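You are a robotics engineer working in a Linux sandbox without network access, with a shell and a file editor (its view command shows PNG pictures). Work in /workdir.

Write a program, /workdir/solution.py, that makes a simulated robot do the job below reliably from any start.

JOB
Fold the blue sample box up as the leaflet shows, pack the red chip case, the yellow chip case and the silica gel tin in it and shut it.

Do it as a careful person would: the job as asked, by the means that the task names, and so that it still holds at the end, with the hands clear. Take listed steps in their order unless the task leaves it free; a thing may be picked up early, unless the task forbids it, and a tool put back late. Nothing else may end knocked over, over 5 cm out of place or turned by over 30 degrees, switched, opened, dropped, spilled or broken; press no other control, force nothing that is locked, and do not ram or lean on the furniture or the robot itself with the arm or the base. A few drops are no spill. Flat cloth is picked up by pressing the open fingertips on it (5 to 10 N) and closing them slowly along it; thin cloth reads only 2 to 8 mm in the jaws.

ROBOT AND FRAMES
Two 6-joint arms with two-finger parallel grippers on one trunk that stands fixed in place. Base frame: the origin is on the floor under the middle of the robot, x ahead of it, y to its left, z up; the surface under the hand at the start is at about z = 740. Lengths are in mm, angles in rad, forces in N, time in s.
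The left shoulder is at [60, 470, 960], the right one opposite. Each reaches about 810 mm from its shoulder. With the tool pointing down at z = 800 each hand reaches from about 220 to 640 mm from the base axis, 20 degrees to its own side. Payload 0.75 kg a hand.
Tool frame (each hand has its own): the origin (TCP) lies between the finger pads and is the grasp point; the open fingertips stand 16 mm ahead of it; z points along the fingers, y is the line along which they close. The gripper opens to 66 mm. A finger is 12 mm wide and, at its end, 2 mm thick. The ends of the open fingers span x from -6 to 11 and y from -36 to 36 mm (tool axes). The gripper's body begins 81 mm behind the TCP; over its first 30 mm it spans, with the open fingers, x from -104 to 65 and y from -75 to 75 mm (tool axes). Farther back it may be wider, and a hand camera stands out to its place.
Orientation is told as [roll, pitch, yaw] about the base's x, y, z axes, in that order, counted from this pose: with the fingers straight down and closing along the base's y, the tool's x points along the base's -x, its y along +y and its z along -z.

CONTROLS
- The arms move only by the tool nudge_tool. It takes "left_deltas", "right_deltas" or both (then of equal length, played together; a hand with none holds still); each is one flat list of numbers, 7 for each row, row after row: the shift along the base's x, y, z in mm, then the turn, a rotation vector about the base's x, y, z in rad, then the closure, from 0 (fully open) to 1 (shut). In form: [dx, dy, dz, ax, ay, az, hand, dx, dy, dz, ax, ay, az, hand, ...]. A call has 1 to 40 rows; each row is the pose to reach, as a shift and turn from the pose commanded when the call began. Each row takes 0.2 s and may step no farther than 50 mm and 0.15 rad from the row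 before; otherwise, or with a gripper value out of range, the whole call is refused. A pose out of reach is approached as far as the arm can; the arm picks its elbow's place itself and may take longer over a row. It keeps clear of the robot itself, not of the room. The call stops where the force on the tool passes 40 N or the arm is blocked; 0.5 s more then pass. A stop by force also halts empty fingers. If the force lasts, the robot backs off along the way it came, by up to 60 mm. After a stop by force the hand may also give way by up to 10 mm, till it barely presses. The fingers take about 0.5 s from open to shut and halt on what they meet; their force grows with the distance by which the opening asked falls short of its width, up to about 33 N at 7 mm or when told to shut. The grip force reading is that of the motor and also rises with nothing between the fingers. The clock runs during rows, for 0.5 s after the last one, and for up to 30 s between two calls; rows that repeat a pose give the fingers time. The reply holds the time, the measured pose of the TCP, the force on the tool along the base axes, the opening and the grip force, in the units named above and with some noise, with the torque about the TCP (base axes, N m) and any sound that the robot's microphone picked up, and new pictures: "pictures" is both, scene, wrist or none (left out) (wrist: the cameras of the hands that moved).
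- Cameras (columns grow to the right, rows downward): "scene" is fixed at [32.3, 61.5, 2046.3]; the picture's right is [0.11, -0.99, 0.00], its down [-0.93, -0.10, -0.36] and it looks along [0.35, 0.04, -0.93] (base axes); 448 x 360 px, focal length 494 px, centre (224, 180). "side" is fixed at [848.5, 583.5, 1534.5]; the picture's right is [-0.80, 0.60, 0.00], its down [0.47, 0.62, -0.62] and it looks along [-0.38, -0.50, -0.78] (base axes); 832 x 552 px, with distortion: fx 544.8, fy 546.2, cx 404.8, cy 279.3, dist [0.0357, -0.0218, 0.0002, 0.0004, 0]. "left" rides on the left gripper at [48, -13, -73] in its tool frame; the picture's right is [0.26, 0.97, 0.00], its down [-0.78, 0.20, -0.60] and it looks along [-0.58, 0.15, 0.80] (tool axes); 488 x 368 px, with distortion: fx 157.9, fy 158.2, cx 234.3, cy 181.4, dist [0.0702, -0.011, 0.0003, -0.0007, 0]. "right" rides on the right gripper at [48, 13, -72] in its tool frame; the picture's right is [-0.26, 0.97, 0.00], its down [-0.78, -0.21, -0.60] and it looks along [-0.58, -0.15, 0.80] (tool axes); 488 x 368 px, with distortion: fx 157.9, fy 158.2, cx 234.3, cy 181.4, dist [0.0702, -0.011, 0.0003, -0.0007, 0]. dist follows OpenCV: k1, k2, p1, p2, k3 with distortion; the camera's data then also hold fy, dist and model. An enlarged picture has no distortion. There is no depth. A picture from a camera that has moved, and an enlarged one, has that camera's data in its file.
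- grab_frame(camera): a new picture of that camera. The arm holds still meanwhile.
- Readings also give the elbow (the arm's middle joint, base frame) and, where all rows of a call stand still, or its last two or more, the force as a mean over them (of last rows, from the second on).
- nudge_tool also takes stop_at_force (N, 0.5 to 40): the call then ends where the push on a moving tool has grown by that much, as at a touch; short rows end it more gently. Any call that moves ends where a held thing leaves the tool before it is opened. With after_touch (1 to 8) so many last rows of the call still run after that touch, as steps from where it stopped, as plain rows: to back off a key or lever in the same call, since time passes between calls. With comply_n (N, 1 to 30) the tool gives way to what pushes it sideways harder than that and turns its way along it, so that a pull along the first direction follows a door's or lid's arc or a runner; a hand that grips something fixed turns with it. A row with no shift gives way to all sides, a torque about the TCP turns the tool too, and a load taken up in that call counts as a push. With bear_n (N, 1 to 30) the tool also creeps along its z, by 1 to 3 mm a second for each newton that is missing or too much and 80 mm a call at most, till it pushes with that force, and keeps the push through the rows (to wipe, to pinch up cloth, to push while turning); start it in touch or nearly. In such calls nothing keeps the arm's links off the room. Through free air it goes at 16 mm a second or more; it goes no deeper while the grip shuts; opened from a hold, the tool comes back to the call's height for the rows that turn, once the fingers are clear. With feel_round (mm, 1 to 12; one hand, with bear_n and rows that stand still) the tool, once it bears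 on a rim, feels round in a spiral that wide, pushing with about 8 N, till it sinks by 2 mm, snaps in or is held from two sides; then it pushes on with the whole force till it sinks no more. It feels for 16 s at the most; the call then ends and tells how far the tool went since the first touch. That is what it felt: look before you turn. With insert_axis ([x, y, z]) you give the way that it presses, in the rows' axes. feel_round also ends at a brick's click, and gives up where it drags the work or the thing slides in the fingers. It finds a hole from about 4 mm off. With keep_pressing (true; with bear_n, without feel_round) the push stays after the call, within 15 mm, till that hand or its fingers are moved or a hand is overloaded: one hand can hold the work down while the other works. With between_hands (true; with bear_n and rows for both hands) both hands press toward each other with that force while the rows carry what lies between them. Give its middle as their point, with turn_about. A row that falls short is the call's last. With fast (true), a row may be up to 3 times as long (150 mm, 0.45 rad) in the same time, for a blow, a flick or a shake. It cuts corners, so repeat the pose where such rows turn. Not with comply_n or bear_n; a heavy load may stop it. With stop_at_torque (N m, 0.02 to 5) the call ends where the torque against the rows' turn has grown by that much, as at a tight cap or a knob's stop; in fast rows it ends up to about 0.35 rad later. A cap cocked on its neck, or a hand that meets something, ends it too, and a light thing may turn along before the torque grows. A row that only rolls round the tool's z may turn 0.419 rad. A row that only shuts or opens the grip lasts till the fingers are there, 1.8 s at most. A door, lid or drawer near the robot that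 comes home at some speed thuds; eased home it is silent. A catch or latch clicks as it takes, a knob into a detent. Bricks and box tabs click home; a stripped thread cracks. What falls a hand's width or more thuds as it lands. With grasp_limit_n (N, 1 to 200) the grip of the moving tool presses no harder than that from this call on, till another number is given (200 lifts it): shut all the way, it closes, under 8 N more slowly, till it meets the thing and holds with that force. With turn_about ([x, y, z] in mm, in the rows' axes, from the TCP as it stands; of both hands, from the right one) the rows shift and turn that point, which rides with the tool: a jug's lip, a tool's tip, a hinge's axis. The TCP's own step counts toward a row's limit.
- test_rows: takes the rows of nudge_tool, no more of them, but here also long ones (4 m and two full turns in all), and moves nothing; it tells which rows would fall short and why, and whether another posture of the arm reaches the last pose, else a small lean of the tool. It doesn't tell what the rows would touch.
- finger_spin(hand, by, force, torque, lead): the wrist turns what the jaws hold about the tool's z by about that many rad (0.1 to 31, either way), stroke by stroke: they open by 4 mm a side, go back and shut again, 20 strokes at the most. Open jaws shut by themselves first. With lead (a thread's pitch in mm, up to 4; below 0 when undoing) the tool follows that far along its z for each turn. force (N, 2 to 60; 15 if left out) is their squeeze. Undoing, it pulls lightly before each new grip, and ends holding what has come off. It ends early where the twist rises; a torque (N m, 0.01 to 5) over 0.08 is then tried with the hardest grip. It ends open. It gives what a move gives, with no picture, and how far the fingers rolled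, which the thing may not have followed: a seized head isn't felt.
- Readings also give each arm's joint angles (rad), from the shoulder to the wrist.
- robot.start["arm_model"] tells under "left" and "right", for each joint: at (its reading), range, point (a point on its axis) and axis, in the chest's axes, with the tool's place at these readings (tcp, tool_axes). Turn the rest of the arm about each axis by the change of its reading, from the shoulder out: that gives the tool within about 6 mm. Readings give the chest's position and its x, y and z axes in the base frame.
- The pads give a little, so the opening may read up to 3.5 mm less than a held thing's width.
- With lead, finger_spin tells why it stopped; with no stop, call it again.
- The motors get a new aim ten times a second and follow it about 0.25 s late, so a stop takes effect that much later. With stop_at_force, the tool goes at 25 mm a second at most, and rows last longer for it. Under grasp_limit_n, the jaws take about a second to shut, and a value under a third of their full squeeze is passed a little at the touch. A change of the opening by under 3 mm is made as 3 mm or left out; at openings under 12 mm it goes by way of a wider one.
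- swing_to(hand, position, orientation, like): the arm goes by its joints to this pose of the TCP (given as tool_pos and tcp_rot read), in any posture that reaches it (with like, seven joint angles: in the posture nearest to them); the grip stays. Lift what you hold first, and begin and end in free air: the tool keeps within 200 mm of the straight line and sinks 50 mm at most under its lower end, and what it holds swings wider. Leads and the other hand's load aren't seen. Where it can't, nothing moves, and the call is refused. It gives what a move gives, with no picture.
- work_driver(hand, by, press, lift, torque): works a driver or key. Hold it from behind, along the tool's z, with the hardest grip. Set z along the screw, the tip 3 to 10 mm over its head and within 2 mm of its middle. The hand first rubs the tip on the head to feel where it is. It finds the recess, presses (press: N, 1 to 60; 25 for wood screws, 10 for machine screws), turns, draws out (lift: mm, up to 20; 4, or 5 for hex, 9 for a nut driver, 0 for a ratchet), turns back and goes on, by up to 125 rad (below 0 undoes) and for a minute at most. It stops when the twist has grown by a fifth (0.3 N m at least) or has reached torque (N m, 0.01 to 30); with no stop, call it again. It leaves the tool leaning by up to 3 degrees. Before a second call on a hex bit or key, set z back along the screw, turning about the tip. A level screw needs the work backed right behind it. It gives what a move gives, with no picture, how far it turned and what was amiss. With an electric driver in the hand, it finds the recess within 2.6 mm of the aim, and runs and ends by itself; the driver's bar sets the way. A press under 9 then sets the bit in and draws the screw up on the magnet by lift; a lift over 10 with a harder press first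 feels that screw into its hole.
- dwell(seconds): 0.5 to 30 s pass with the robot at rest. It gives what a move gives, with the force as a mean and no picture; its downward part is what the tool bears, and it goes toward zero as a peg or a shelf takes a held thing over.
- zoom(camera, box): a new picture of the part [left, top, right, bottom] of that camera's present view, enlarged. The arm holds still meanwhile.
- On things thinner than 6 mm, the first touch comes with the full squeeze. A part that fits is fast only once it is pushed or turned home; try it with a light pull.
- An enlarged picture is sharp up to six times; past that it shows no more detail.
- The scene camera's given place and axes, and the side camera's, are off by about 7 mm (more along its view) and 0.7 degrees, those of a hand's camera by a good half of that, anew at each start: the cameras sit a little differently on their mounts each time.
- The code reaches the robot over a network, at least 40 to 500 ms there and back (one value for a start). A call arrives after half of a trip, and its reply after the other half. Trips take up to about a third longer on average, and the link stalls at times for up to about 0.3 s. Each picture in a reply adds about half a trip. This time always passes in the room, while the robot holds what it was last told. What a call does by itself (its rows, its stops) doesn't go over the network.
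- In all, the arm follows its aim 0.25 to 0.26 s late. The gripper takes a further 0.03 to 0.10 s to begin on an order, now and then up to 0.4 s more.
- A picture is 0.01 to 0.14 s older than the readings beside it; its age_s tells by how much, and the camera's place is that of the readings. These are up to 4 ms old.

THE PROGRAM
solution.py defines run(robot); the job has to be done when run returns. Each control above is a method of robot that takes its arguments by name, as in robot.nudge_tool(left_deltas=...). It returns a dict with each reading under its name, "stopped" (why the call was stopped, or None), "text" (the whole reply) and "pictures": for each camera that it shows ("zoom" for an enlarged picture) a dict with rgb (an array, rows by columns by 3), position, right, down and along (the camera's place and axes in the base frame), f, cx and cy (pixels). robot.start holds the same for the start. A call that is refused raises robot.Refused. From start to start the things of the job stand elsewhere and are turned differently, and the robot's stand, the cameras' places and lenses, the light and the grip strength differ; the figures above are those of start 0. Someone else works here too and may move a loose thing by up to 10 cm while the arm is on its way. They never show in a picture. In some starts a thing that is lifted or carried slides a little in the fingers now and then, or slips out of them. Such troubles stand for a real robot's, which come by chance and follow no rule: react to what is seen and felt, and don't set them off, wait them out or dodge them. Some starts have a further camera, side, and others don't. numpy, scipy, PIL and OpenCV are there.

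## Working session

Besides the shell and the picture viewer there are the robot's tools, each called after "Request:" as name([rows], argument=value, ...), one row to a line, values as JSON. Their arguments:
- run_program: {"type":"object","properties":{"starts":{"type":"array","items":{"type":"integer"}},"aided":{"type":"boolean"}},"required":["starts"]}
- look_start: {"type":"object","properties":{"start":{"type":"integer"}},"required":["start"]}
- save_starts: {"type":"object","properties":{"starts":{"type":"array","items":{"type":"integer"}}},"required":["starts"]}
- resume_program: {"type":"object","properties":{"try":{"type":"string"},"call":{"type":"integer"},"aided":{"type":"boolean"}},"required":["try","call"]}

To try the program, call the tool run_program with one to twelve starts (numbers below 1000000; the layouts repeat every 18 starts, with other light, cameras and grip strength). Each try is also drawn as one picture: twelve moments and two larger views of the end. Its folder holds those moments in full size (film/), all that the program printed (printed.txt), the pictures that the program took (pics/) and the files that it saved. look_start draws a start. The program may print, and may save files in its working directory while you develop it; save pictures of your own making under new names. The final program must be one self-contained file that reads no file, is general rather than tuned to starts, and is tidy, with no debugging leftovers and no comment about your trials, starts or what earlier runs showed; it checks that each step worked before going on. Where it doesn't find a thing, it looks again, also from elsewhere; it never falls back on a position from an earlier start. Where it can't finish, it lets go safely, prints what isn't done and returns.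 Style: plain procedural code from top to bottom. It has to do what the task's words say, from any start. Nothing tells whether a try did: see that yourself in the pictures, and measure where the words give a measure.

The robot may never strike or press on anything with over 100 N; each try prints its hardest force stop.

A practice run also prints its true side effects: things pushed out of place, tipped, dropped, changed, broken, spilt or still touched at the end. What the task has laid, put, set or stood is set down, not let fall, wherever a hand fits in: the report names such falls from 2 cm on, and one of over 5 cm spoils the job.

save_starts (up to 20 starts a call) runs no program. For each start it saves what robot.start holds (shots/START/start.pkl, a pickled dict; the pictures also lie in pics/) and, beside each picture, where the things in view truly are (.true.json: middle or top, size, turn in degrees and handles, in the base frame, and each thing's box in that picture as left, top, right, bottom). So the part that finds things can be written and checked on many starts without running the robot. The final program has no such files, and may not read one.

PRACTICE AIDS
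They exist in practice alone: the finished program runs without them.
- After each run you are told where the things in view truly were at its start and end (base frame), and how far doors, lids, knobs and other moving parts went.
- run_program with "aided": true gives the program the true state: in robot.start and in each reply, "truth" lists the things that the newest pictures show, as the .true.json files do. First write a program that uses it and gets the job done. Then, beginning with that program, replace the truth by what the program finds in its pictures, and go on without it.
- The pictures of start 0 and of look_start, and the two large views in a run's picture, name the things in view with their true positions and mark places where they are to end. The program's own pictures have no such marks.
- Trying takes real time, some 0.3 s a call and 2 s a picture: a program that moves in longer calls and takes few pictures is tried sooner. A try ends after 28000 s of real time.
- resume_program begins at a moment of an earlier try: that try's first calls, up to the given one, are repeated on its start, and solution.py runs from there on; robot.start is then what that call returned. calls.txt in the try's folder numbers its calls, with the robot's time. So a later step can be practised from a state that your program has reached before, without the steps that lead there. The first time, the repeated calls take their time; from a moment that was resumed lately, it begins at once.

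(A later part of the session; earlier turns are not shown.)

```bash
cd /workdir; ls dev tools runs; wc -l dev/*.py tools/*; cat solution.py
```

```text
dev:
__pycache__
base.py
check.py
dbg.py
model.py
motion.py
setup_.py
vision.py

runs:
002_start0
003_start0
004_start0
005_start0
006_start0
006_start1
006_start2
007_start0
008_start0
009_start0
010_start0
011_start0
012_start0
013_start0
014_start0
015_start0
016_start0
017_start0
018_start0
019_start0
020_start0
021_start0
022_start0

tools:
calfit.py
dry.py
geom.py
kinfit.py
kinfit2.py
last.sh
mosaic.py
servo.py
servo2.py
stand.py
starts.py
stiff.py
tile.py
   59 dev/base.py
   44 dev/check.py
   40 dev/dbg.py
   15 dev/model.py
  314 dev/motion.py
   32 dev/setup_.py
  315 dev/vision.py
   47 tools/calfit.py
   16 tools/dry.py
   19 tools/geom.py
   41 tools/kinfit.py
   26 tools/kinfit2.py
    1 tools/last.sh
   23 tools/mosaic.py
   16 tools/servo.py
   22 tools/servo2.py
   14 tools/stand.py
   11 tools/starts.py
   17 tools/stiff.py
    9 tools/tile.py
 1081 total
import sys,pickle,time; sys.path.insert(0,'/workdir/dev')
from check import *
from setup_ import *
def B(u,v,z): return rot_z(S['box'][2])@[u,v,z]+[S['box'][0],S['box'][1],TABLE]
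def A(h,t,r): return rot_z(S['box'][2])@attitude(h,t,r)
def where(h): return rot_z(-S['box'][2])@(tip_now(h)[0]-B(0,0,0))
def run(robot):
    resume(robot,'/workdir/runs/008_start0/cp_cal.pkl')
    U,V=rot_z(S['box'][2]).T[:2]
    move({'left':[to(B(0,90,80),A(-90,35,0),30,free=True),to(B(0,90,12),step=15),to(B(0,90,5),push=(0,0,-20),step=4)],
          'right':[to(B(2,-69,80),A(90,30,180),66,free=True),to(B(2,-69,12),step=15),to(B(2,-69,5),push=(0,0,-10),step=4),to(B(2,-76,4),push=-3*V-12*UP,step=1)]}); report(''); print(where('right'))
    move({'right':[to(B(2,-75,3),push=-12*UP,step=1),to(B(2,-75,3),gap=40,push=-12*UP,step=1)]},rest=4,grasp_limit_n=14); report('pinch'); print(where('right'))
    move({'left':[to(B(0,90,5),step=4),to(B(0,90,120),step=15)]})
    move({'right':[to(B(2,-75,3),step=4),to(B(2,-75,30),step=8)]})
    S['box'][:3]=405,40,0;U,V=rot_z(S['box'][2]).T[:2]
    move({'right':[to(B(0,-75,45),A(90,30,180),step=8)]}); report('moved')
    checkpoint('pinched')
    for s,out,along in ((-1,14,0),(1,8,42)):
        R=turn(V*np.radians(out)*s)@A(-90,along,0 if s<0 else 180); y=R[:,1]*np.sign(R[:,1]@U)*s
        F=lambda u,z,v=-35: B(s*u,v,z)-33*y
        def at(a,r=38):
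            t=np.radians(a); return F(81.5+r*np.cos(t)+1.5*np.sin(t),1.35+r*np.sin(t)-1.5*np.cos(t))
        move({'right':[to(B(0,-75,45),step=8)],'left':[to(F(145,80),R,66,free=True),to(F(145,22),step=20)]}); report('beside')
        u0=132.7-18*np.tan(np.radians(out))
        move({'left':[to(F(u0,22),push=-s*6*U,step=3)]}); report('touch')
        rows={'left':[],'right':[]}
        for k in range(1,9):
            z=45-42*k/8; h=41-5*k/8; t=np.arcsin((h-(z-3)*41/42)/51.2)
            rows['right'].append(to(B(0,-75,z),push=-22*UP*(k/8)**2+s*4*U,step=10))
            rows['left'].append(to(F(u0-51.2*(1-np.cos(t)),h-18),push=-s*8*U+3*UP,step=10))
        move(rows); report('down')
        if s<0: grab('scene')
        for a in (60,90,110,125) if s<0 else (115,):
            move({'right':[to(B(0,-75,3),push=-24*UP)],'left':[to(at(b),step=8,push=5*(-s*U*np.sin(np.radians(b))+UP*np.cos(np.radians(b)))) for b in np.arange(max(a-40,50) if s<0 else 50,a+1,5)]},rest=2); report(f'to {a}',['left'])
            move({'left':[to(at(b),step=8) for b in np.arange(a,max(a-50,30)-1,-10)]}); report('   back',['left'])
        take(S['robot'].dwell(seconds=20)); report('20s',[])
        move({'left':[to(F(120,80),step=20)]})
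        checkpoint(f's{s}')
```

```bash
cd /workdir; cat runs/022_start0/printed.txt | cut -c1-260 | head -120
```

```text
 t=59 | l [436.1 113.3   5.2] e[-0.7  0.9  0.2] F[-4.1  3.5 20.9] g29.2 | r [429.2 -53.    3.2] e[-2.9  0.6 -0.8] F[-0.1  2.9  8.6] g65.9 | [434.0, 20.0, 741.0]-3.0 t0 
[ -0.9 -75.6   3.2]
pinch t=68 | l [436.2 113.3   5.2] e[-0.5  0.9  0.2] F[-3.6  3.3 19.1] g29.4 | r [432.6 -52.8   3.1] e[ 0.5 -0.2  0.1] F[ 0.4  0.2 10.6] g55.6 | [434.0, 20.0, 741.0]-3.0 t0 
[  2.5 -75.2   3.1]
moved t=78 | l [438.6 111.5 118.9] e[ 1.8 -0.8 -1.1] F[-0.4 -0.1 -0.9] g29.7 | r [404.3 -36.4  42.6] e[-0.7 -1.4 -2.4] F[ 0.5  0.4 -2.1] g51.6 | [406.0, 36.0, 772.0]-1.0 t6 lid=1
CHECKPOINT pinched call 21 
beside t=82 | l [292.6   4.1  30.9] e[ 0.6 -0.9  0.9] F[-0.1 -1.  -0.8] g65.9 | r [405.6 -34.4  45. ] e[ 0.6  0.6 -0. ] F[ 0.6  1.2 -0.4] g51.6 | [407.0, 37.0, 774.0]0.0 t7 bwall=1
touch t=84 | l [318.1   8.9  32.6] e[9.3 3.9 2.7] F[-2.8  1.7 -1.4] g65.9 | r [410.9 -38.5  45.4] e[ 5.9 -3.5  0.4] F[ 3.2  0.5 -1.2] g51.6 | [414.0, 33.0, 774.0]-1.0 t7 bwall=1
   CLOSE {'hands': (7, 'd405/rail', 8)}
STOPPED stopped in row 10 (right hand): the held thing left the tool; the commanded pose is now the measured one
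down t=87 | l [332.   13.8  26.7] e[8.4 8.8 0.7] F[ 0.4 -2.7 -3.1] g65.9 | r [404.6 -37.8  12.7] e[-0.4 -2.8  9.7] F[1.  1.6 2.8] g40.2 | [429.0, 32.0, 752.0]-4.0 t5 bwall=-2 fwall=2 lside=11 rbear=1 rfear=3 rside=4
   CLOSE {'hands': (1, 'd405/rail', 0)}
to 60 t=90 | l [351.6   6.8  49.9] e[16.4  1.8  8.4] F[ 0.6 -2.5 -2.6] g65.9 | [429.0, 32.0, 742.0]-4.0 t0 fwall=1 lside=18 rbear=1 rfear=1 rside=1
   CLOSE {'hands': (8, 'd405/rail', 4)}
   back t=92 | l [325.1   0.4  39.8] e[ 3.3 -4.6 12.8] F[0.5 0.  0.2] g65.9 | [429.0, 32.0, 742.0]-4.0 t0 fwall=1 lside=18 rbear=1 rfear=1 rside=1
to 90 t=96 | l [372.8   9.3  61.7] e[18.7  4.3 14.4] F[-1.7  1.7 -0.5] g65.9 | [429.0, 32.0, 741.0]-4.0 t0 fwall=1 lside=18 rbear=1 rfear=1 rside=1
   CLOSE {'hands': (9, 'd405/wrist', 0)}
   back t=100 | l [329.6  -1.2  46.7] e[ 4.1 -6.2 14.1] F[ 1.  -1.8 -0.4] g65.9 | [429.0, 32.0, 741.0]-4.0 t0 fwall=1 lside=18 rbear=1 rfear=1 rside=1
   CLOSE {'hands': (10, 'd405/wrist', 9)}
to 110 t=104 | l [384.2   8.9  57.4] e[17.1  3.9 11.8] F[-0.2 -0.6 -1.2] g65.9 | [429.0, 32.0, 741.0]-4.0 t0 fwall=1 lside=18 rbear=1 rfear=1 rside=1
   CLOSE {'hands': (3, 'd405/wrist', 0)}
   back t=107 | l [337.4  -0.6  53.8] e[ 2.2 -5.6 12.3] F[-1.   1.3 -0.8] g65.9 | [429.0, 32.0, 741.0]-4.0 t0 fwall=1 lside=18 rbear=1 rfear=1 rside=1
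   CLOSE {'hands': (2, 'd405/wrist', 9)}
to 125 t=110 | l [391.4   9.1  51.5] e[15.4  4.1 10.2] F[-2.2  4.3 -0.1] g65.9 | [429.0, 33.0, 741.0]-4.0 t0 fwall=1 lside=18 rbear=1 rfear=1 rside=1
   CLOSE {'hands': (1, 'd405/wrist', 1)}
   back t=114 | l [346.8  -0.7  57.3] e[ 2.6 -5.7 11.6] F[ 0.7 -0.6 -0.5] g65.9 | [429.0, 33.0, 741.0]-4.0 t0 fwall=1 lside=18 rbear=1 rfear=1 rside=1
20s t=134 | [429.0, 33.0, 741.0]-4.0 t0 fwall=1 lside=18 rbear=1 rfear=1 rside=1
CHECKPOINT s-1 call 35 
   CLOSE {'hands': (0, 'f2/cam', 10)}
STOPPED stopped in row 21 (left hand): the arm was blocked (hand on the other arm); the commanded pose is now the measured one
beside t=141 | l [397.8 -53.5 110.6] e[-119.6  -58.5   84. ] F[ 4.5 -7.2  4.2] g65.9 | r [435.2 -53.7  54.7] e[ 30.2 -18.7   9.7] F[ 0.8  1.2 -2.5] g42.9 | [425.0, 29.0, 742.0]-3.0 t0 fwall=1 lside=18 rbear=1 rfear=1 rside=1
   CLOSE {'hands': (0, 'f2/cam', 13)}
touch t=153 | l [427.1 -74.4  86. ] e[-75.4 -79.4  59.4] F[-10.6  -5.4  22.9] g65.9 | r [452.8 -80.   38.6] e[ 47.8 -45.   -6.4] F[ 14.1   0.4 -21.1] g40.5 | [425.0, 29.0, 742.0]-3.0 t0 fwall=1 lside=18 rbear=1 rfear=1 rside=1
   CLOSE {'hands': (0, 'f2/f1', 2)}
down t=159 | l [419.6 -55.4  51.6] e[-68.1 -60.4  29. ] F[-7.9 -5.   6.3] g65.9 | r [443.6 -63.    5.8] e[ 38.6 -28.    2.8] F[11.9  0.7  8.8] g42.4 | [423.0, 34.0, 742.0]-2.0 t0 lside=18 rbear=1 rfear=1 rside=1
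   CLOSE {'hands': (0, 'f2/f1', 4)}
to 115 t=161 | l [408.4 -53.1  52.5] e[-30.7 -58.1  11.4] F[1.1 2.9 1.2] g65.1 | [415.0, 35.0, 742.0]-3.0 t0 lside=18 rbear=1 rfear=1 rside=1
   CLOSE {'hands': (0, 'f2/cam', 2)}
   back t=162 | l [408.5 -53.1  52.4] e[-62.7 -58.1  12.6] F[-2.1  5.4 -0.7] g65.1 | [415.0, 35.0, 742.0]-3.0 t0 lside=18 rbear=1 rfear=1 rside=1
20s t=183 | [414.0, 35.0, 742.0]-4.0 t0 lside=18 rbear=1 rfear=1 rside=1
   CLOSE {'hands': (0, 'f2/cam', 1)}
CHECKPOINT s1 call 43 
```

```bash
cd /workdir; cat dev/motion.py dev/dbg.py dev/check.py dev/setup_.py tools/dry.py
```

```text
import numpy as np
import cv2
from scipy.ndimage import map_coordinates
from scipy.optimize import least_squares
from scipy.spatial.transform import Rotation

# ---------------------------------------------------------------- basics

HANDS = ("left", "right")
SIGN = {"left": 1.0, "right": -1.0}
TABLE = 740.0
DOWN = np.diag([-1.0, 1.0, -1.0])
UP = np.array([0.0, 0.0, 1.0])
TIP = np.array([3.4, 0.0, 16.0])
OPEN = 66.0
JOINTS = [0, 1, 3, 4, 5, 6]
Q_LOW = np.array([-3.05, -1.81, 0.3, -3.05, -1.83, -3.05])
Q_HIGH = np.array([3.05, 1.22, 3.1, 3.05, 2.19, 3.05])
SAG = np.array([0, 0.00276, 0.0023, 0.006, 0.008, 0])
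RUB = np.array([0.002, 0.003, 0.0027, 0.002, 0.003, 0.002])
RUB_LOAD = np.array([0, 0.0016, 0.0015, 0, 0, 0])
CREEP = np.array([0.2, 0.1, 0.25, 0.2, 0.2, 0.2])
STIFF = np.array([73.0, 280, 300, 90, 140, 15])
S = {}


class Trouble(Exception):
    pass


def unit(v):
    v = np.asarray(v, float)
    return v / np.linalg.norm(v)


def turn(v):
    return cv2.Rodrigues(np.asarray(v, float))[0]


def turn_of(R):
    return Rotation.from_matrix(R).as_rotvec()


def rot_x(a):
    c, s = np.cos(a), np.sin(a)
    return np.array([[1, 0, 0], [0, c, -s], [0, s, c]])


def rot_y(a):
    c, s = np.cos(a), np.sin(a)
    return np.array([[c, 0, s], [0, 1, 0], [-s, 0, c]])


def rot_z(a):
    c, s = np.cos(a), np.sin(a)
    return np.array([[c, -s, 0], [s, c, 0], [0, 0, 1]])


def wrap(a):
    return (a + np.pi) % (2 * np.pi) - np.pi


# ---------------------------------------------------------------- the arms' model

def chain(hand, q):
    """Joint axes, points on them, and the TCP's place and axes."""
    m = SIGN[hand]
    shoulder = np.array([60.0, 470.0 * m, 960.0])
    upper = rot_z(-m * q[0]) @ rot_y(q[1])
    elbow = shoulder + upper @ [59.7, 0, 299.9]
    fore = upper @ rot_y(q[2])
    wrist = elbow + 299.85 * fore[:, 2]
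    palm = fore @ rot_z(-m * q[3]) @ rot_y(q[4])
    R = palm @ rot_z(-m * q[5])
    axes = np.array([-m * UP, upper[:, 1], upper[:, 1], -m * fore[:, 2], palm[:, 1], -m * R[:, 2]])
    points = np.array([shoulder, shoulder, elbow, elbow, wrist, wrist])
    return axes, points, wrist + 199.75 * R[:, 2], R


def torques(axes, points, at, force):
    return (axes * np.cross((at - points) / 1000, force)).sum(1)


def weight_torques(hand, q):
    axes, points, _, R = chain(hand, q)
    shoulder, elbow, wrist = points[1], points[2], points[4]
    masses = [(0.79, 0.25 * shoulder + 0.75 * elbow, 2), (0.73, 0.37 * elbow + 0.63 * wrist, 3),
              (0.7, wrist + R @ [-8, 0, 104], 6)]
    return sum(torques(axes, points, at, -9.81 * kg * UP) * (np.arange(6) < n) for kg, at, n in masses)


def true_pose(hand, q, errors=None, load=None):
    """Where the TCP truly is at these joint readings."""
    e = S["errors"][hand] if errors is None else errors
    load = weight_torques(hand, q) if load is None else load
    _, points, p, R = chain(hand, q + e[:6] + e[6:12] * load)
    lean = turn([e[15], e[16], 0])
    return points[0] + e[12:15] + lean @ (p - points[0]), lean @ R


def ideal_joints(hand, p, R):
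    m = SIGN[hand]
    w = p - 199.75 * R[:, 2] - [60.0, 470.0 * m, 960.0]
    upper, fore, bend = np.hypot(59.7, 299.9), 299.85, np.arctan2(59.7, 299.9)
    heading = np.arctan2(w[1], w[0])
    elbow = np.arccos(np.clip((w @ w - upper ** 2 - fore ** 2) / (2 * upper * fore), -1, 0.99))
    lift = np.arctan2(np.hypot(w[0], w[1]), w[2]) - np.arctan2(fore * np.sin(elbow), upper + fore * np.cos(elbow))
    M = (rot_z(heading) @ rot_y(lift + elbow)).T @ R
    return np.array([-m * heading, lift - bend, elbow + bend, -m * np.arctan2(M[1, 2], M[0, 2]),
                     np.arccos(np.clip(M[2, 2], -1, 1)), -m * np.arctan2(M[2, 1], -M[2, 0])])


def joints_for(hand, tip, R, q, hold=0.0):
    """The joint readings that truly put the fingertips here; hold resists changes of the wrist's joints from q."""
    start, q = q, q.copy()
    damping = np.array([3, 3, 3, hold, 3, hold]) ** 2
    for _ in range(20):
        p, turned = true_pose(hand, q)
        now = p + turned @ TIP
        miss = np.r_[tip - now, 40 * turn_of(R @ turned.T)]
        axes, points, _, _ = chain(hand, q + S["errors"][hand][:6])
        J = np.hstack([np.cross(axes, now - points), 40 * axes]).T
        step = np.linalg.solve(J.T @ J + np.diag(damping) + np.eye(6), J.T @ miss + damping * (start - q) * (hold > 0))
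        q = np.clip(q + step * min(1, 0.4 / (np.abs(step).max() + 1e-9)), Q_LOW, Q_HIGH)
        if np.abs(step).max() < 2e-4:
            break
    return q, np.linalg.norm(miss[:3])


def posture(hand, tip, R, near):
    """Of the wrist's two postures for this pose, the one that is nearer and clear of the joints' ends."""
    q = ideal_joints(hand, tip - R @ TIP, R)
    options = [q, np.r_[q[:3], wrap(q[3] + np.pi), -q[4], wrap(q[5] + np.pi)]]
    costs = [np.abs(o - near)[3:].sum() + 12 * np.maximum(np.abs(o[[3, 5]]) - 2.3, 0).sum() + 99 * (o[4] < -1.6) for o in options]
    return joints_for(hand, tip, R, np.clip(options[int(np.argmin(costs))], Q_LOW, Q_HIGH), 2.0)[0]


def reach_with(hand, tip, q):
    """Puts the fingertips here by the first three joints alone."""
    q = q.copy()
    for _ in range(12):
        p, R = true_pose(hand, q)
        axes, points, _, _ = chain(hand, q)
        J = np.cross(axes[:3], p + R @ TIP - points[:3]).T
        step = np.linalg.solve(J.T @ J + 900 * np.eye(3), J.T @ (tip - p - R @ TIP))
        q[:3] = np.clip(q[:3] + step, Q_LOW[:3], Q_HIGH[:3])
        if np.abs(step).max() < 2e-4:
            break
    return q


# ---------------------------------------------------------------- moving

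def read_pose(reply, hand):
    R = Rotation.from_euler("xyz", reply[hand + "_tcp_rot"]).as_matrix() @ DOWN
    return np.array(reply[hand + "_tool_pos"], float), R


def take(reply):
    S["reply"] = reply
    for hand in HANDS:
        if hand + "_joint angles" in reply:
            q = np.array(reply[hand + "_joint angles"], float)[JOINTS]
            axes, points, p, _ = chain(hand, q)
            J = np.cross(axes, p - points).T
            miss = np.array(reply[hand + "_tool_pos"]) - p
            S["q"][hand] = q + J.T @ np.linalg.solve(J @ J.T + 300 ** 2 * np.eye(3), miss)
            S["gap"][hand], S["readings"] = reply[hand + "_finger_gap"], reply
    return reply


def tip_now(hand):
    p, R = true_pose(hand, S["q"][hand])
    return p + R @ TIP, R


def aim_for(hand, q, way, push):
    """The joint aim that brings the soft, rubbing joints to q, coming this way and pushing so."""
    load = weight_torques(hand, q)
    axes, points, p, R = chain(hand, q)
    return (q - SAG * load + way * (RUB + RUB_LOAD * np.abs(load))
            + torques(axes, points, p + R @ TIP, push) / STIFF)


def send(aims, grips, **options):
    """Plays joint aims (one list a hand) as rows of nudge_tool."""
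    hands = list(aims)
    rows = {h: [] for h in hands}
    last = {h: S["aim"][h] for h in hands}
    for k in range(len(aims[hands[0]])):
        legs = {}
        for h in hands:
            (p0, R0), last[h] = last[h], chain(h, aims[h][k])[2:]
            legs[h] = (p0, R0, last[h][0] - p0, turn_of(last[h][1] @ R0.T))
        parts = 1 + int(max(max(np.linalg.norm(leg[2]) / 49, np.linalg.norm(leg[3]) / 0.145) for leg in legs.values()))
        for h, (p0, R0, shift, swing) in legs.items():
            rows[h] += [(p0 + shift * t, turn(swing * t) @ R0, grips[h][k]) for t in np.arange(1, parts + 1) / parts]
    total = len(rows[hands[0]])
    size = int(np.ceil(total / np.ceil(total / 40)))
    for first in range(0, total, size):
        call = {k: v for k, v in options.items() if k != "pictures" or first + size >= total}
        for h in hands:
            p0, R0 = S["aim"][h]
            flat = []
            for p, R, grip in rows[h][first:first + size]:
                flat += [*(p - p0), *turn_of(R @ R0.T), grip]
            call[h + "_deltas"] = [float(v) for v in flat]
            S["aim"][h], S["grip"][h] = (p, R), grip
        reply = take(S["robot"].nudge_tool(**call))
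        if reply["stopped"]:
            print("STOPPED", reply["stopped"])
            S["aim"], S["adrift"] = {h: read_pose(reply, h) for h in HANDS}, set(HANDS)
            break
    S.setdefault("log", []).append({h: (aims[h][-1], S["q"][h], reply[h + "_ft_force"], reply[h + "_ft_torque"]) for h in hands})
    return reply


def play(paths, rest=1, **options):
    """Follows paths of (joints, grip, push), one a hand, making up for sag and friction."""
    count = max(len(path) for path in paths.values())
    aims, grips = {h: [] for h in paths}, {h: [] for h in paths}
    before = {h: (S["q"][h], S["grip"][h], S["push"][h]) for h in paths}
    ways = {h: np.zeros(6) for h in paths}

    def add(states):
        for h, (q, grip, push) in states.items():
            aims[h].append(aim_for(h, q, ways[h], push))
            grips[h].append(grip)
    for k in range(count + rest):
        here = {h: path[min(k, len(path) - 1)] for h, path in paths.items()}
        old = ways
        ways = {h: np.clip((1 - CREEP) * old[h] + (here[h][0] - before[h][0]) / 0.001, -1, 1) for h in paths}
        if any(np.abs(ways[h] - old[h])[:3].max() > 0.9 for h in paths):
            add(before)
        add(here)
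        before = here
    ways = {h: np.zeros(6) for h in paths}
    add(before)
    for h in paths:
        p, R = true_pose(h, before[h][0])
        S["goal"][h], S["push"][h] = (p + R @ TIP, R), before[h][2]
    return send(aims, grips, **options)


def to(p, R=None, gap=None, push=(0, 0, 0), step=30, free=False):
    """A way point for the point between the fingertips, step mm a row; a free move turns the wrist joint by joint."""
    return {"p": np.asarray(p, float), "R": R, "gap": gap, "push": np.asarray(push, float), "step": step, "free": free}


def trace(hand, route):
    q, grip, push = S["q"][hand], S["grip"][hand], S["push"][hand]
    p, R = tip_now(hand)
    path = []
    for w in route:
        R1 = R if w["R"] is None else w["R"]
        grip1 = grip if w["gap"] is None else float(np.clip(1 - w["gap"] / OPEN, 0, 1))
        q0, q1 = q, posture(hand, w["p"], R1, q) if w["free"] else q
        swing = turn_of(R1 @ R.T)
        n = max(1, int(max(np.linalg.norm(w["p"] - p) / w["step"], np.linalg.norm(swing) / min(0.125, 0.015 * w["step"]),
                           np.abs(q1 - q0).max() / 0.2, np.linalg.norm(w["push"] - push) / 2.5, abs(grip1 - grip) * 3) + 0.99))
        for t in np.arange(1, n + 1) / n:
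            if w["free"]:
                q = reach_with(hand, p + (w["p"] - p) * t, np.r_[q[:3], (q0 + (q1 - q0) * t)[3:]])
            else:
                q, miss = joints_for(hand, p + (w["p"] - p) * t, turn(swing * t) @ R, q, 8.0)
                if miss > 2:
                    print("REACH", hand, np.round(p + (w["p"] - p) * t), round(miss, 1), np.round(q, 2))
            path.append((q, grip + (grip1 - grip) * t, push + (w["push"] - push) * t))
        p, R, grip, push = w["p"], R1, grip1, w["push"]
    return path


def move(routes, **options):
    return play({h: trace(h, route) for h, route in routes.items()}, **options)


def settle(hands, within=1.0, tries=3):
    """Creeps up on the last goal till the fingertips are there."""
    goals = {h: S["goal"][h] for h in hands}
    extra = {h: np.zeros(3) for h in hands}
    for _ in range(tries):
        paths = {}
        for h in hands:
            miss = goals[h][0] - tip_now(h)[0]
            if np.linalg.norm(miss) > within:
                paths[h] = [(reach_with(h, goals[h][0] + extra[h], S["q"][h]), S["grip"][h], S["push"][h])]
                extra[h] += 0.7 * miss
        if not paths:
            break
        play(paths)
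    S["goal"].update(goals)


def attitude(heading, tilt, roll):
    """Tool axes: leaning tilt degrees from straight down toward heading, then rolled about the fingers."""
    return rot_z(np.radians(heading)) @ rot_y(-np.radians(tilt)) @ DOWN @ rot_z(np.radians(roll))


def swing(hand, q):
    p, R = chain(hand, q)[2:]
    like = np.insert(q, 2, 0.0)
    take(S["robot"].swing_to(hand=hand, position=p.tolist(), like=like.tolist(),
                             orientation=Rotation.from_matrix(R @ DOWN).as_euler("xyz").tolist()))
    S["aim"][hand], S["push"][hand] = (p, R), np.zeros(3)


def begin(robot):
    S.clear()
    S.update(robot=robot, q={}, gap={}, goal={})
    take(robot.start)
    S["errors"] = {h: np.zeros(23) for h in HANDS}
    S["aim"] = {h: read_pose(robot.start, h) for h in HANDS}
    S["grip"] = {h: 0.0 for h in HANDS}
    S["push"] = {h: np.zeros(3) for h in HANDS}
from vision import *
import pickle,os,json
np.set_printoptions(suppress=True,precision=1,linewidth=200)
def overlay(view,box,name=None,scale=2,edges=None):
    cam=camera_of(view); im=cv2.resize(view['rgb'],None,fx=scale,fy=scale,interpolation=cv2.INTER_CUBIC)
    Rs,ts=panel_frames(box); W=np.einsum('nij,nj->ni',Rs[RIM_PANEL],RIM_AT)+ts[RIM_PANEL]
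    for u,v in (project(view,cam,W)+0.5)*scale:
        if abs(u)<5e3 and abs(v)<5e3: cv2.circle(im,(int(u),int(v)),1,(255,0,0),-1)
    if edges is not None:
        for u,v in (edges['px']+0.5)*scale: cv2.circle(im,(int(u),int(v)),1,(0,255,0),-1)
    if name: cv2.imwrite(name,im[...,::-1])
    return im
def truth_of(r=None):
    r=r or S['reply']; return {t['name'].replace('blue sample box ',''):t for t in r.get('truth',[])}
def angles(r=None):
    T=truth_of(r); b=T.get('blue sample box',{})
    return str(b.get('centre'))+str(b.get('yaw'))+' t'+str(b.get('tilt'))+' '+' '.join(f"{''.join(w[0] if i<len(n.split())-1 else w for i,w in enumerate(n.split()))}={t['now']:.0f}" for n,t in sorted(T.items()) if 'now' in t and abs(t['now'])>0.5)
def report(tag='',hands=HANDS):
    r=S['readings']; s=f"{tag} t={r['time']:.0f}"
    for h in hands:
        if h in S['goal']:
            g,R=S['goal'][h]; p=tip_now(h)[0]
            s+=f" | {h[0]} {p-[0,0,TABLE]} e{p-g} F{np.array(r[h+'_ft_force'])} g{S['gap'][h]}"
    print(s,'|',angles() if 'truth' in S['reply'] else '')
def save_state(name='state.pkl'):
    pickle.dump({k:v for k,v in S.items() if k not in('robot',)},open(name,'wb'))
def load_state(robot,path):
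    S.clear(); S.update(pickle.load(open(path,'rb'))); S['robot']=robot; take(robot.start)
def ncall():
    return S['robot'].n
class Counter:
    def __init__(s,robot,n=0): s.r=robot; s.n=n; s.start=robot.start; s.Refused=robot.Refused
    def __getattr__(s,k):
        f=getattr(s.r,k)
        def g(**a): s.n+=1; return f(**a)
        return g
def checkpoint(tag):
    S['n']=ncall(); save_state(f'cp_{tag}.pkl'); print(f'CHECKPOINT {tag} call {S["n"]} ')
def resume(robot,path):
    load_state(robot,path); S['robot']=Counter(robot,S['n'])
from dbg import *
import motion
from scipy.optimize import nnls
STAND=block((-300,180),(-650,650),(760,835))
def dist(P,Q):
    lo=np.maximum(P.min(0)-Q.max(0),Q.min(0)-P.max(0)).max()
    if lo>60: return lo
    D=(P[:,None]-Q[None]).reshape(-1,3)
    w=nnls(np.vstack([D.T,1e4*np.ones(len(D))]),np.r_[0,0,0,1e4],maxiter=1000)[0]
    return np.linalg.norm(w@D)
NAMES=['f1','f2','rail','cam','d405','wrist','fore','upper']
def clearances(qs,gaps):
    H={h:arm_hulls(h,qs[h],gaps[h]) for h in HANDS}; out={}
    for h in HANDS:
        out[h[0]+'-table']=min((k[:,2].min()-TABLE,n) for k,n in zip(H[h][2:],NAMES[2:]))
        out[h[0]+'-stand']=min((dist(k,STAND),n) for k,n in zip(H[h][:7],NAMES))
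    out['hands']=min((dist(a,b),n+'/'+m) for a,n in zip(H['left'],NAMES) for b,m in zip(H['right'],NAMES))
    return out
def check_paths(paths,limit=12):
    worst={}
    for k in range(max(len(p) for p in paths.values())):
        qs=dict(S['q']); gaps=dict(S['gap'])
        for h,p in paths.items():
            q,g,_=p[min(k,len(p)-1)]; qs[h]=q; gaps[h]=OPEN*(1-g)
        for n,v in clearances(qs,gaps).items():
            if n not in worst or v[0]<worst[n][0]: worst[n]=(*v,k)
    bad={n:(round(v[0]),*v[1:]) for n,v in worst.items() if v[0]<(limit if 'table' not in n else 5)}
    if bad: print('   CLOSE',bad)
_play=motion.play
def play(paths,*a,**k):
    check_paths(paths); return _play(paths,*a,**k)
motion.play=play
class Fake:
    """dry run: the arm goes exactly where it is told"""
    n=0
def dry():
    def fplay(paths,*a,**k):
        check_paths(paths)
        for h,p in paths.items():
            S['q'][h],S['grip'][h],S['push'][h]=p[-1]; S['gap'][h]=OPEN*(1-p[-1][1]); S['goal'][h]=tip_now(h)
            S['rows']=S.get('rows',0)
        S['rows']+=max(len(p) for p in paths.values())+5
        return {'pictures':{}}
    motion.play=fplay
from vision import *
FLAT = np.zeros(len(PANELS) + 2)


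def park(hands=HANDS):
    routes = {}
    for h in hands:
        p = tip_now(h)[0]
        routes[h] = [to([p[0], p[1], max(p[2], 900)], step=40),
                     to([300, 400 * SIGN[h], 1000], attitude(-15 * SIGN[h], 10, 0), step=45, free=True)]
    move(routes)


def survey():
    S["wide"] = {v["name"]: v for v in views_of(S["robot"].start) if v["name"] not in HANDS}
    for name in S["wide"]:
        S["errors"][name] = np.zeros(6)
    for h in HANDS:
        swing(h, ideal_joints(h, np.array([300, 400 * SIGN[h], 1020.]), attitude(-15 * SIGN[h], 10, 0)))
    score, box = search_box(grab("scene"), FLAT)
    print("blank", score, box[:3])
    views = [zoom_on(name, np.vstack(box_hulls(box)), 50) for name in S["wide"]]
    middle = on_panel(box, "floor", 0, 70)
    looks = [(-40, 150, 170, -40, 5, 0), (-50, 90, 110, -50, 20, 0), (-20, 110, 100, -95, 35, 60), (20, 120, 100, -90, 35, -50),
             (-40, 150, 90, -50, 10, -110), (-70, 140, 100, 0, 35, -60), (-60, 150, 90, -10, 30, 60), (-50, 150, 80, -50, 5, 100)]
    for dx, dy, dz, heading, tilt, roll in looks:
        routes = {h: [to([middle[0] + dx, np.clip(middle[1], -120, 120) + dy * SIGN[h], TABLE + dz],
                                attitude(heading * SIGN[h], tilt, roll * SIGN[h]), step=40, free=True)] for h in HANDS}
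        views += views_of(move(routes, rest=2, pictures="wrist"))
    S["box"], agree = calibrate(views, box)
    print("calibrated", agree, S["box"][:3])
    return views
"""dry run of solution.py: arms go exactly where told"""
import sys,pickle; sys.path.insert(0,'/workdir/dev'); sys.path.insert(0,'/workdir')
import check,dbg,motion,vision
from motion import *
check.dry()
class Rb:
    start={}; Refused=Exception; n=0
    def __getattr__(s,k): return lambda **a: {}
dbg.take=lambda r:r
import solution
def rep(tag='',hands=HANDS):
    print(tag,*[f"{h[0]} q{np.degrees(S['q'][h]).round()}" for h in hands],'rows',S.get('rows'))
for m in list(sys.modules.values()):
    if getattr(m,'__file__',None) and m.__file__.startswith('/workdir'):
        m.report=rep; m.grab=lambda n:None; m.checkpoint=lambda t:None; m.take=lambda r:r; m.settle=lambda *a,**k:None; m.DRY=True
solution.run(Rb())
```

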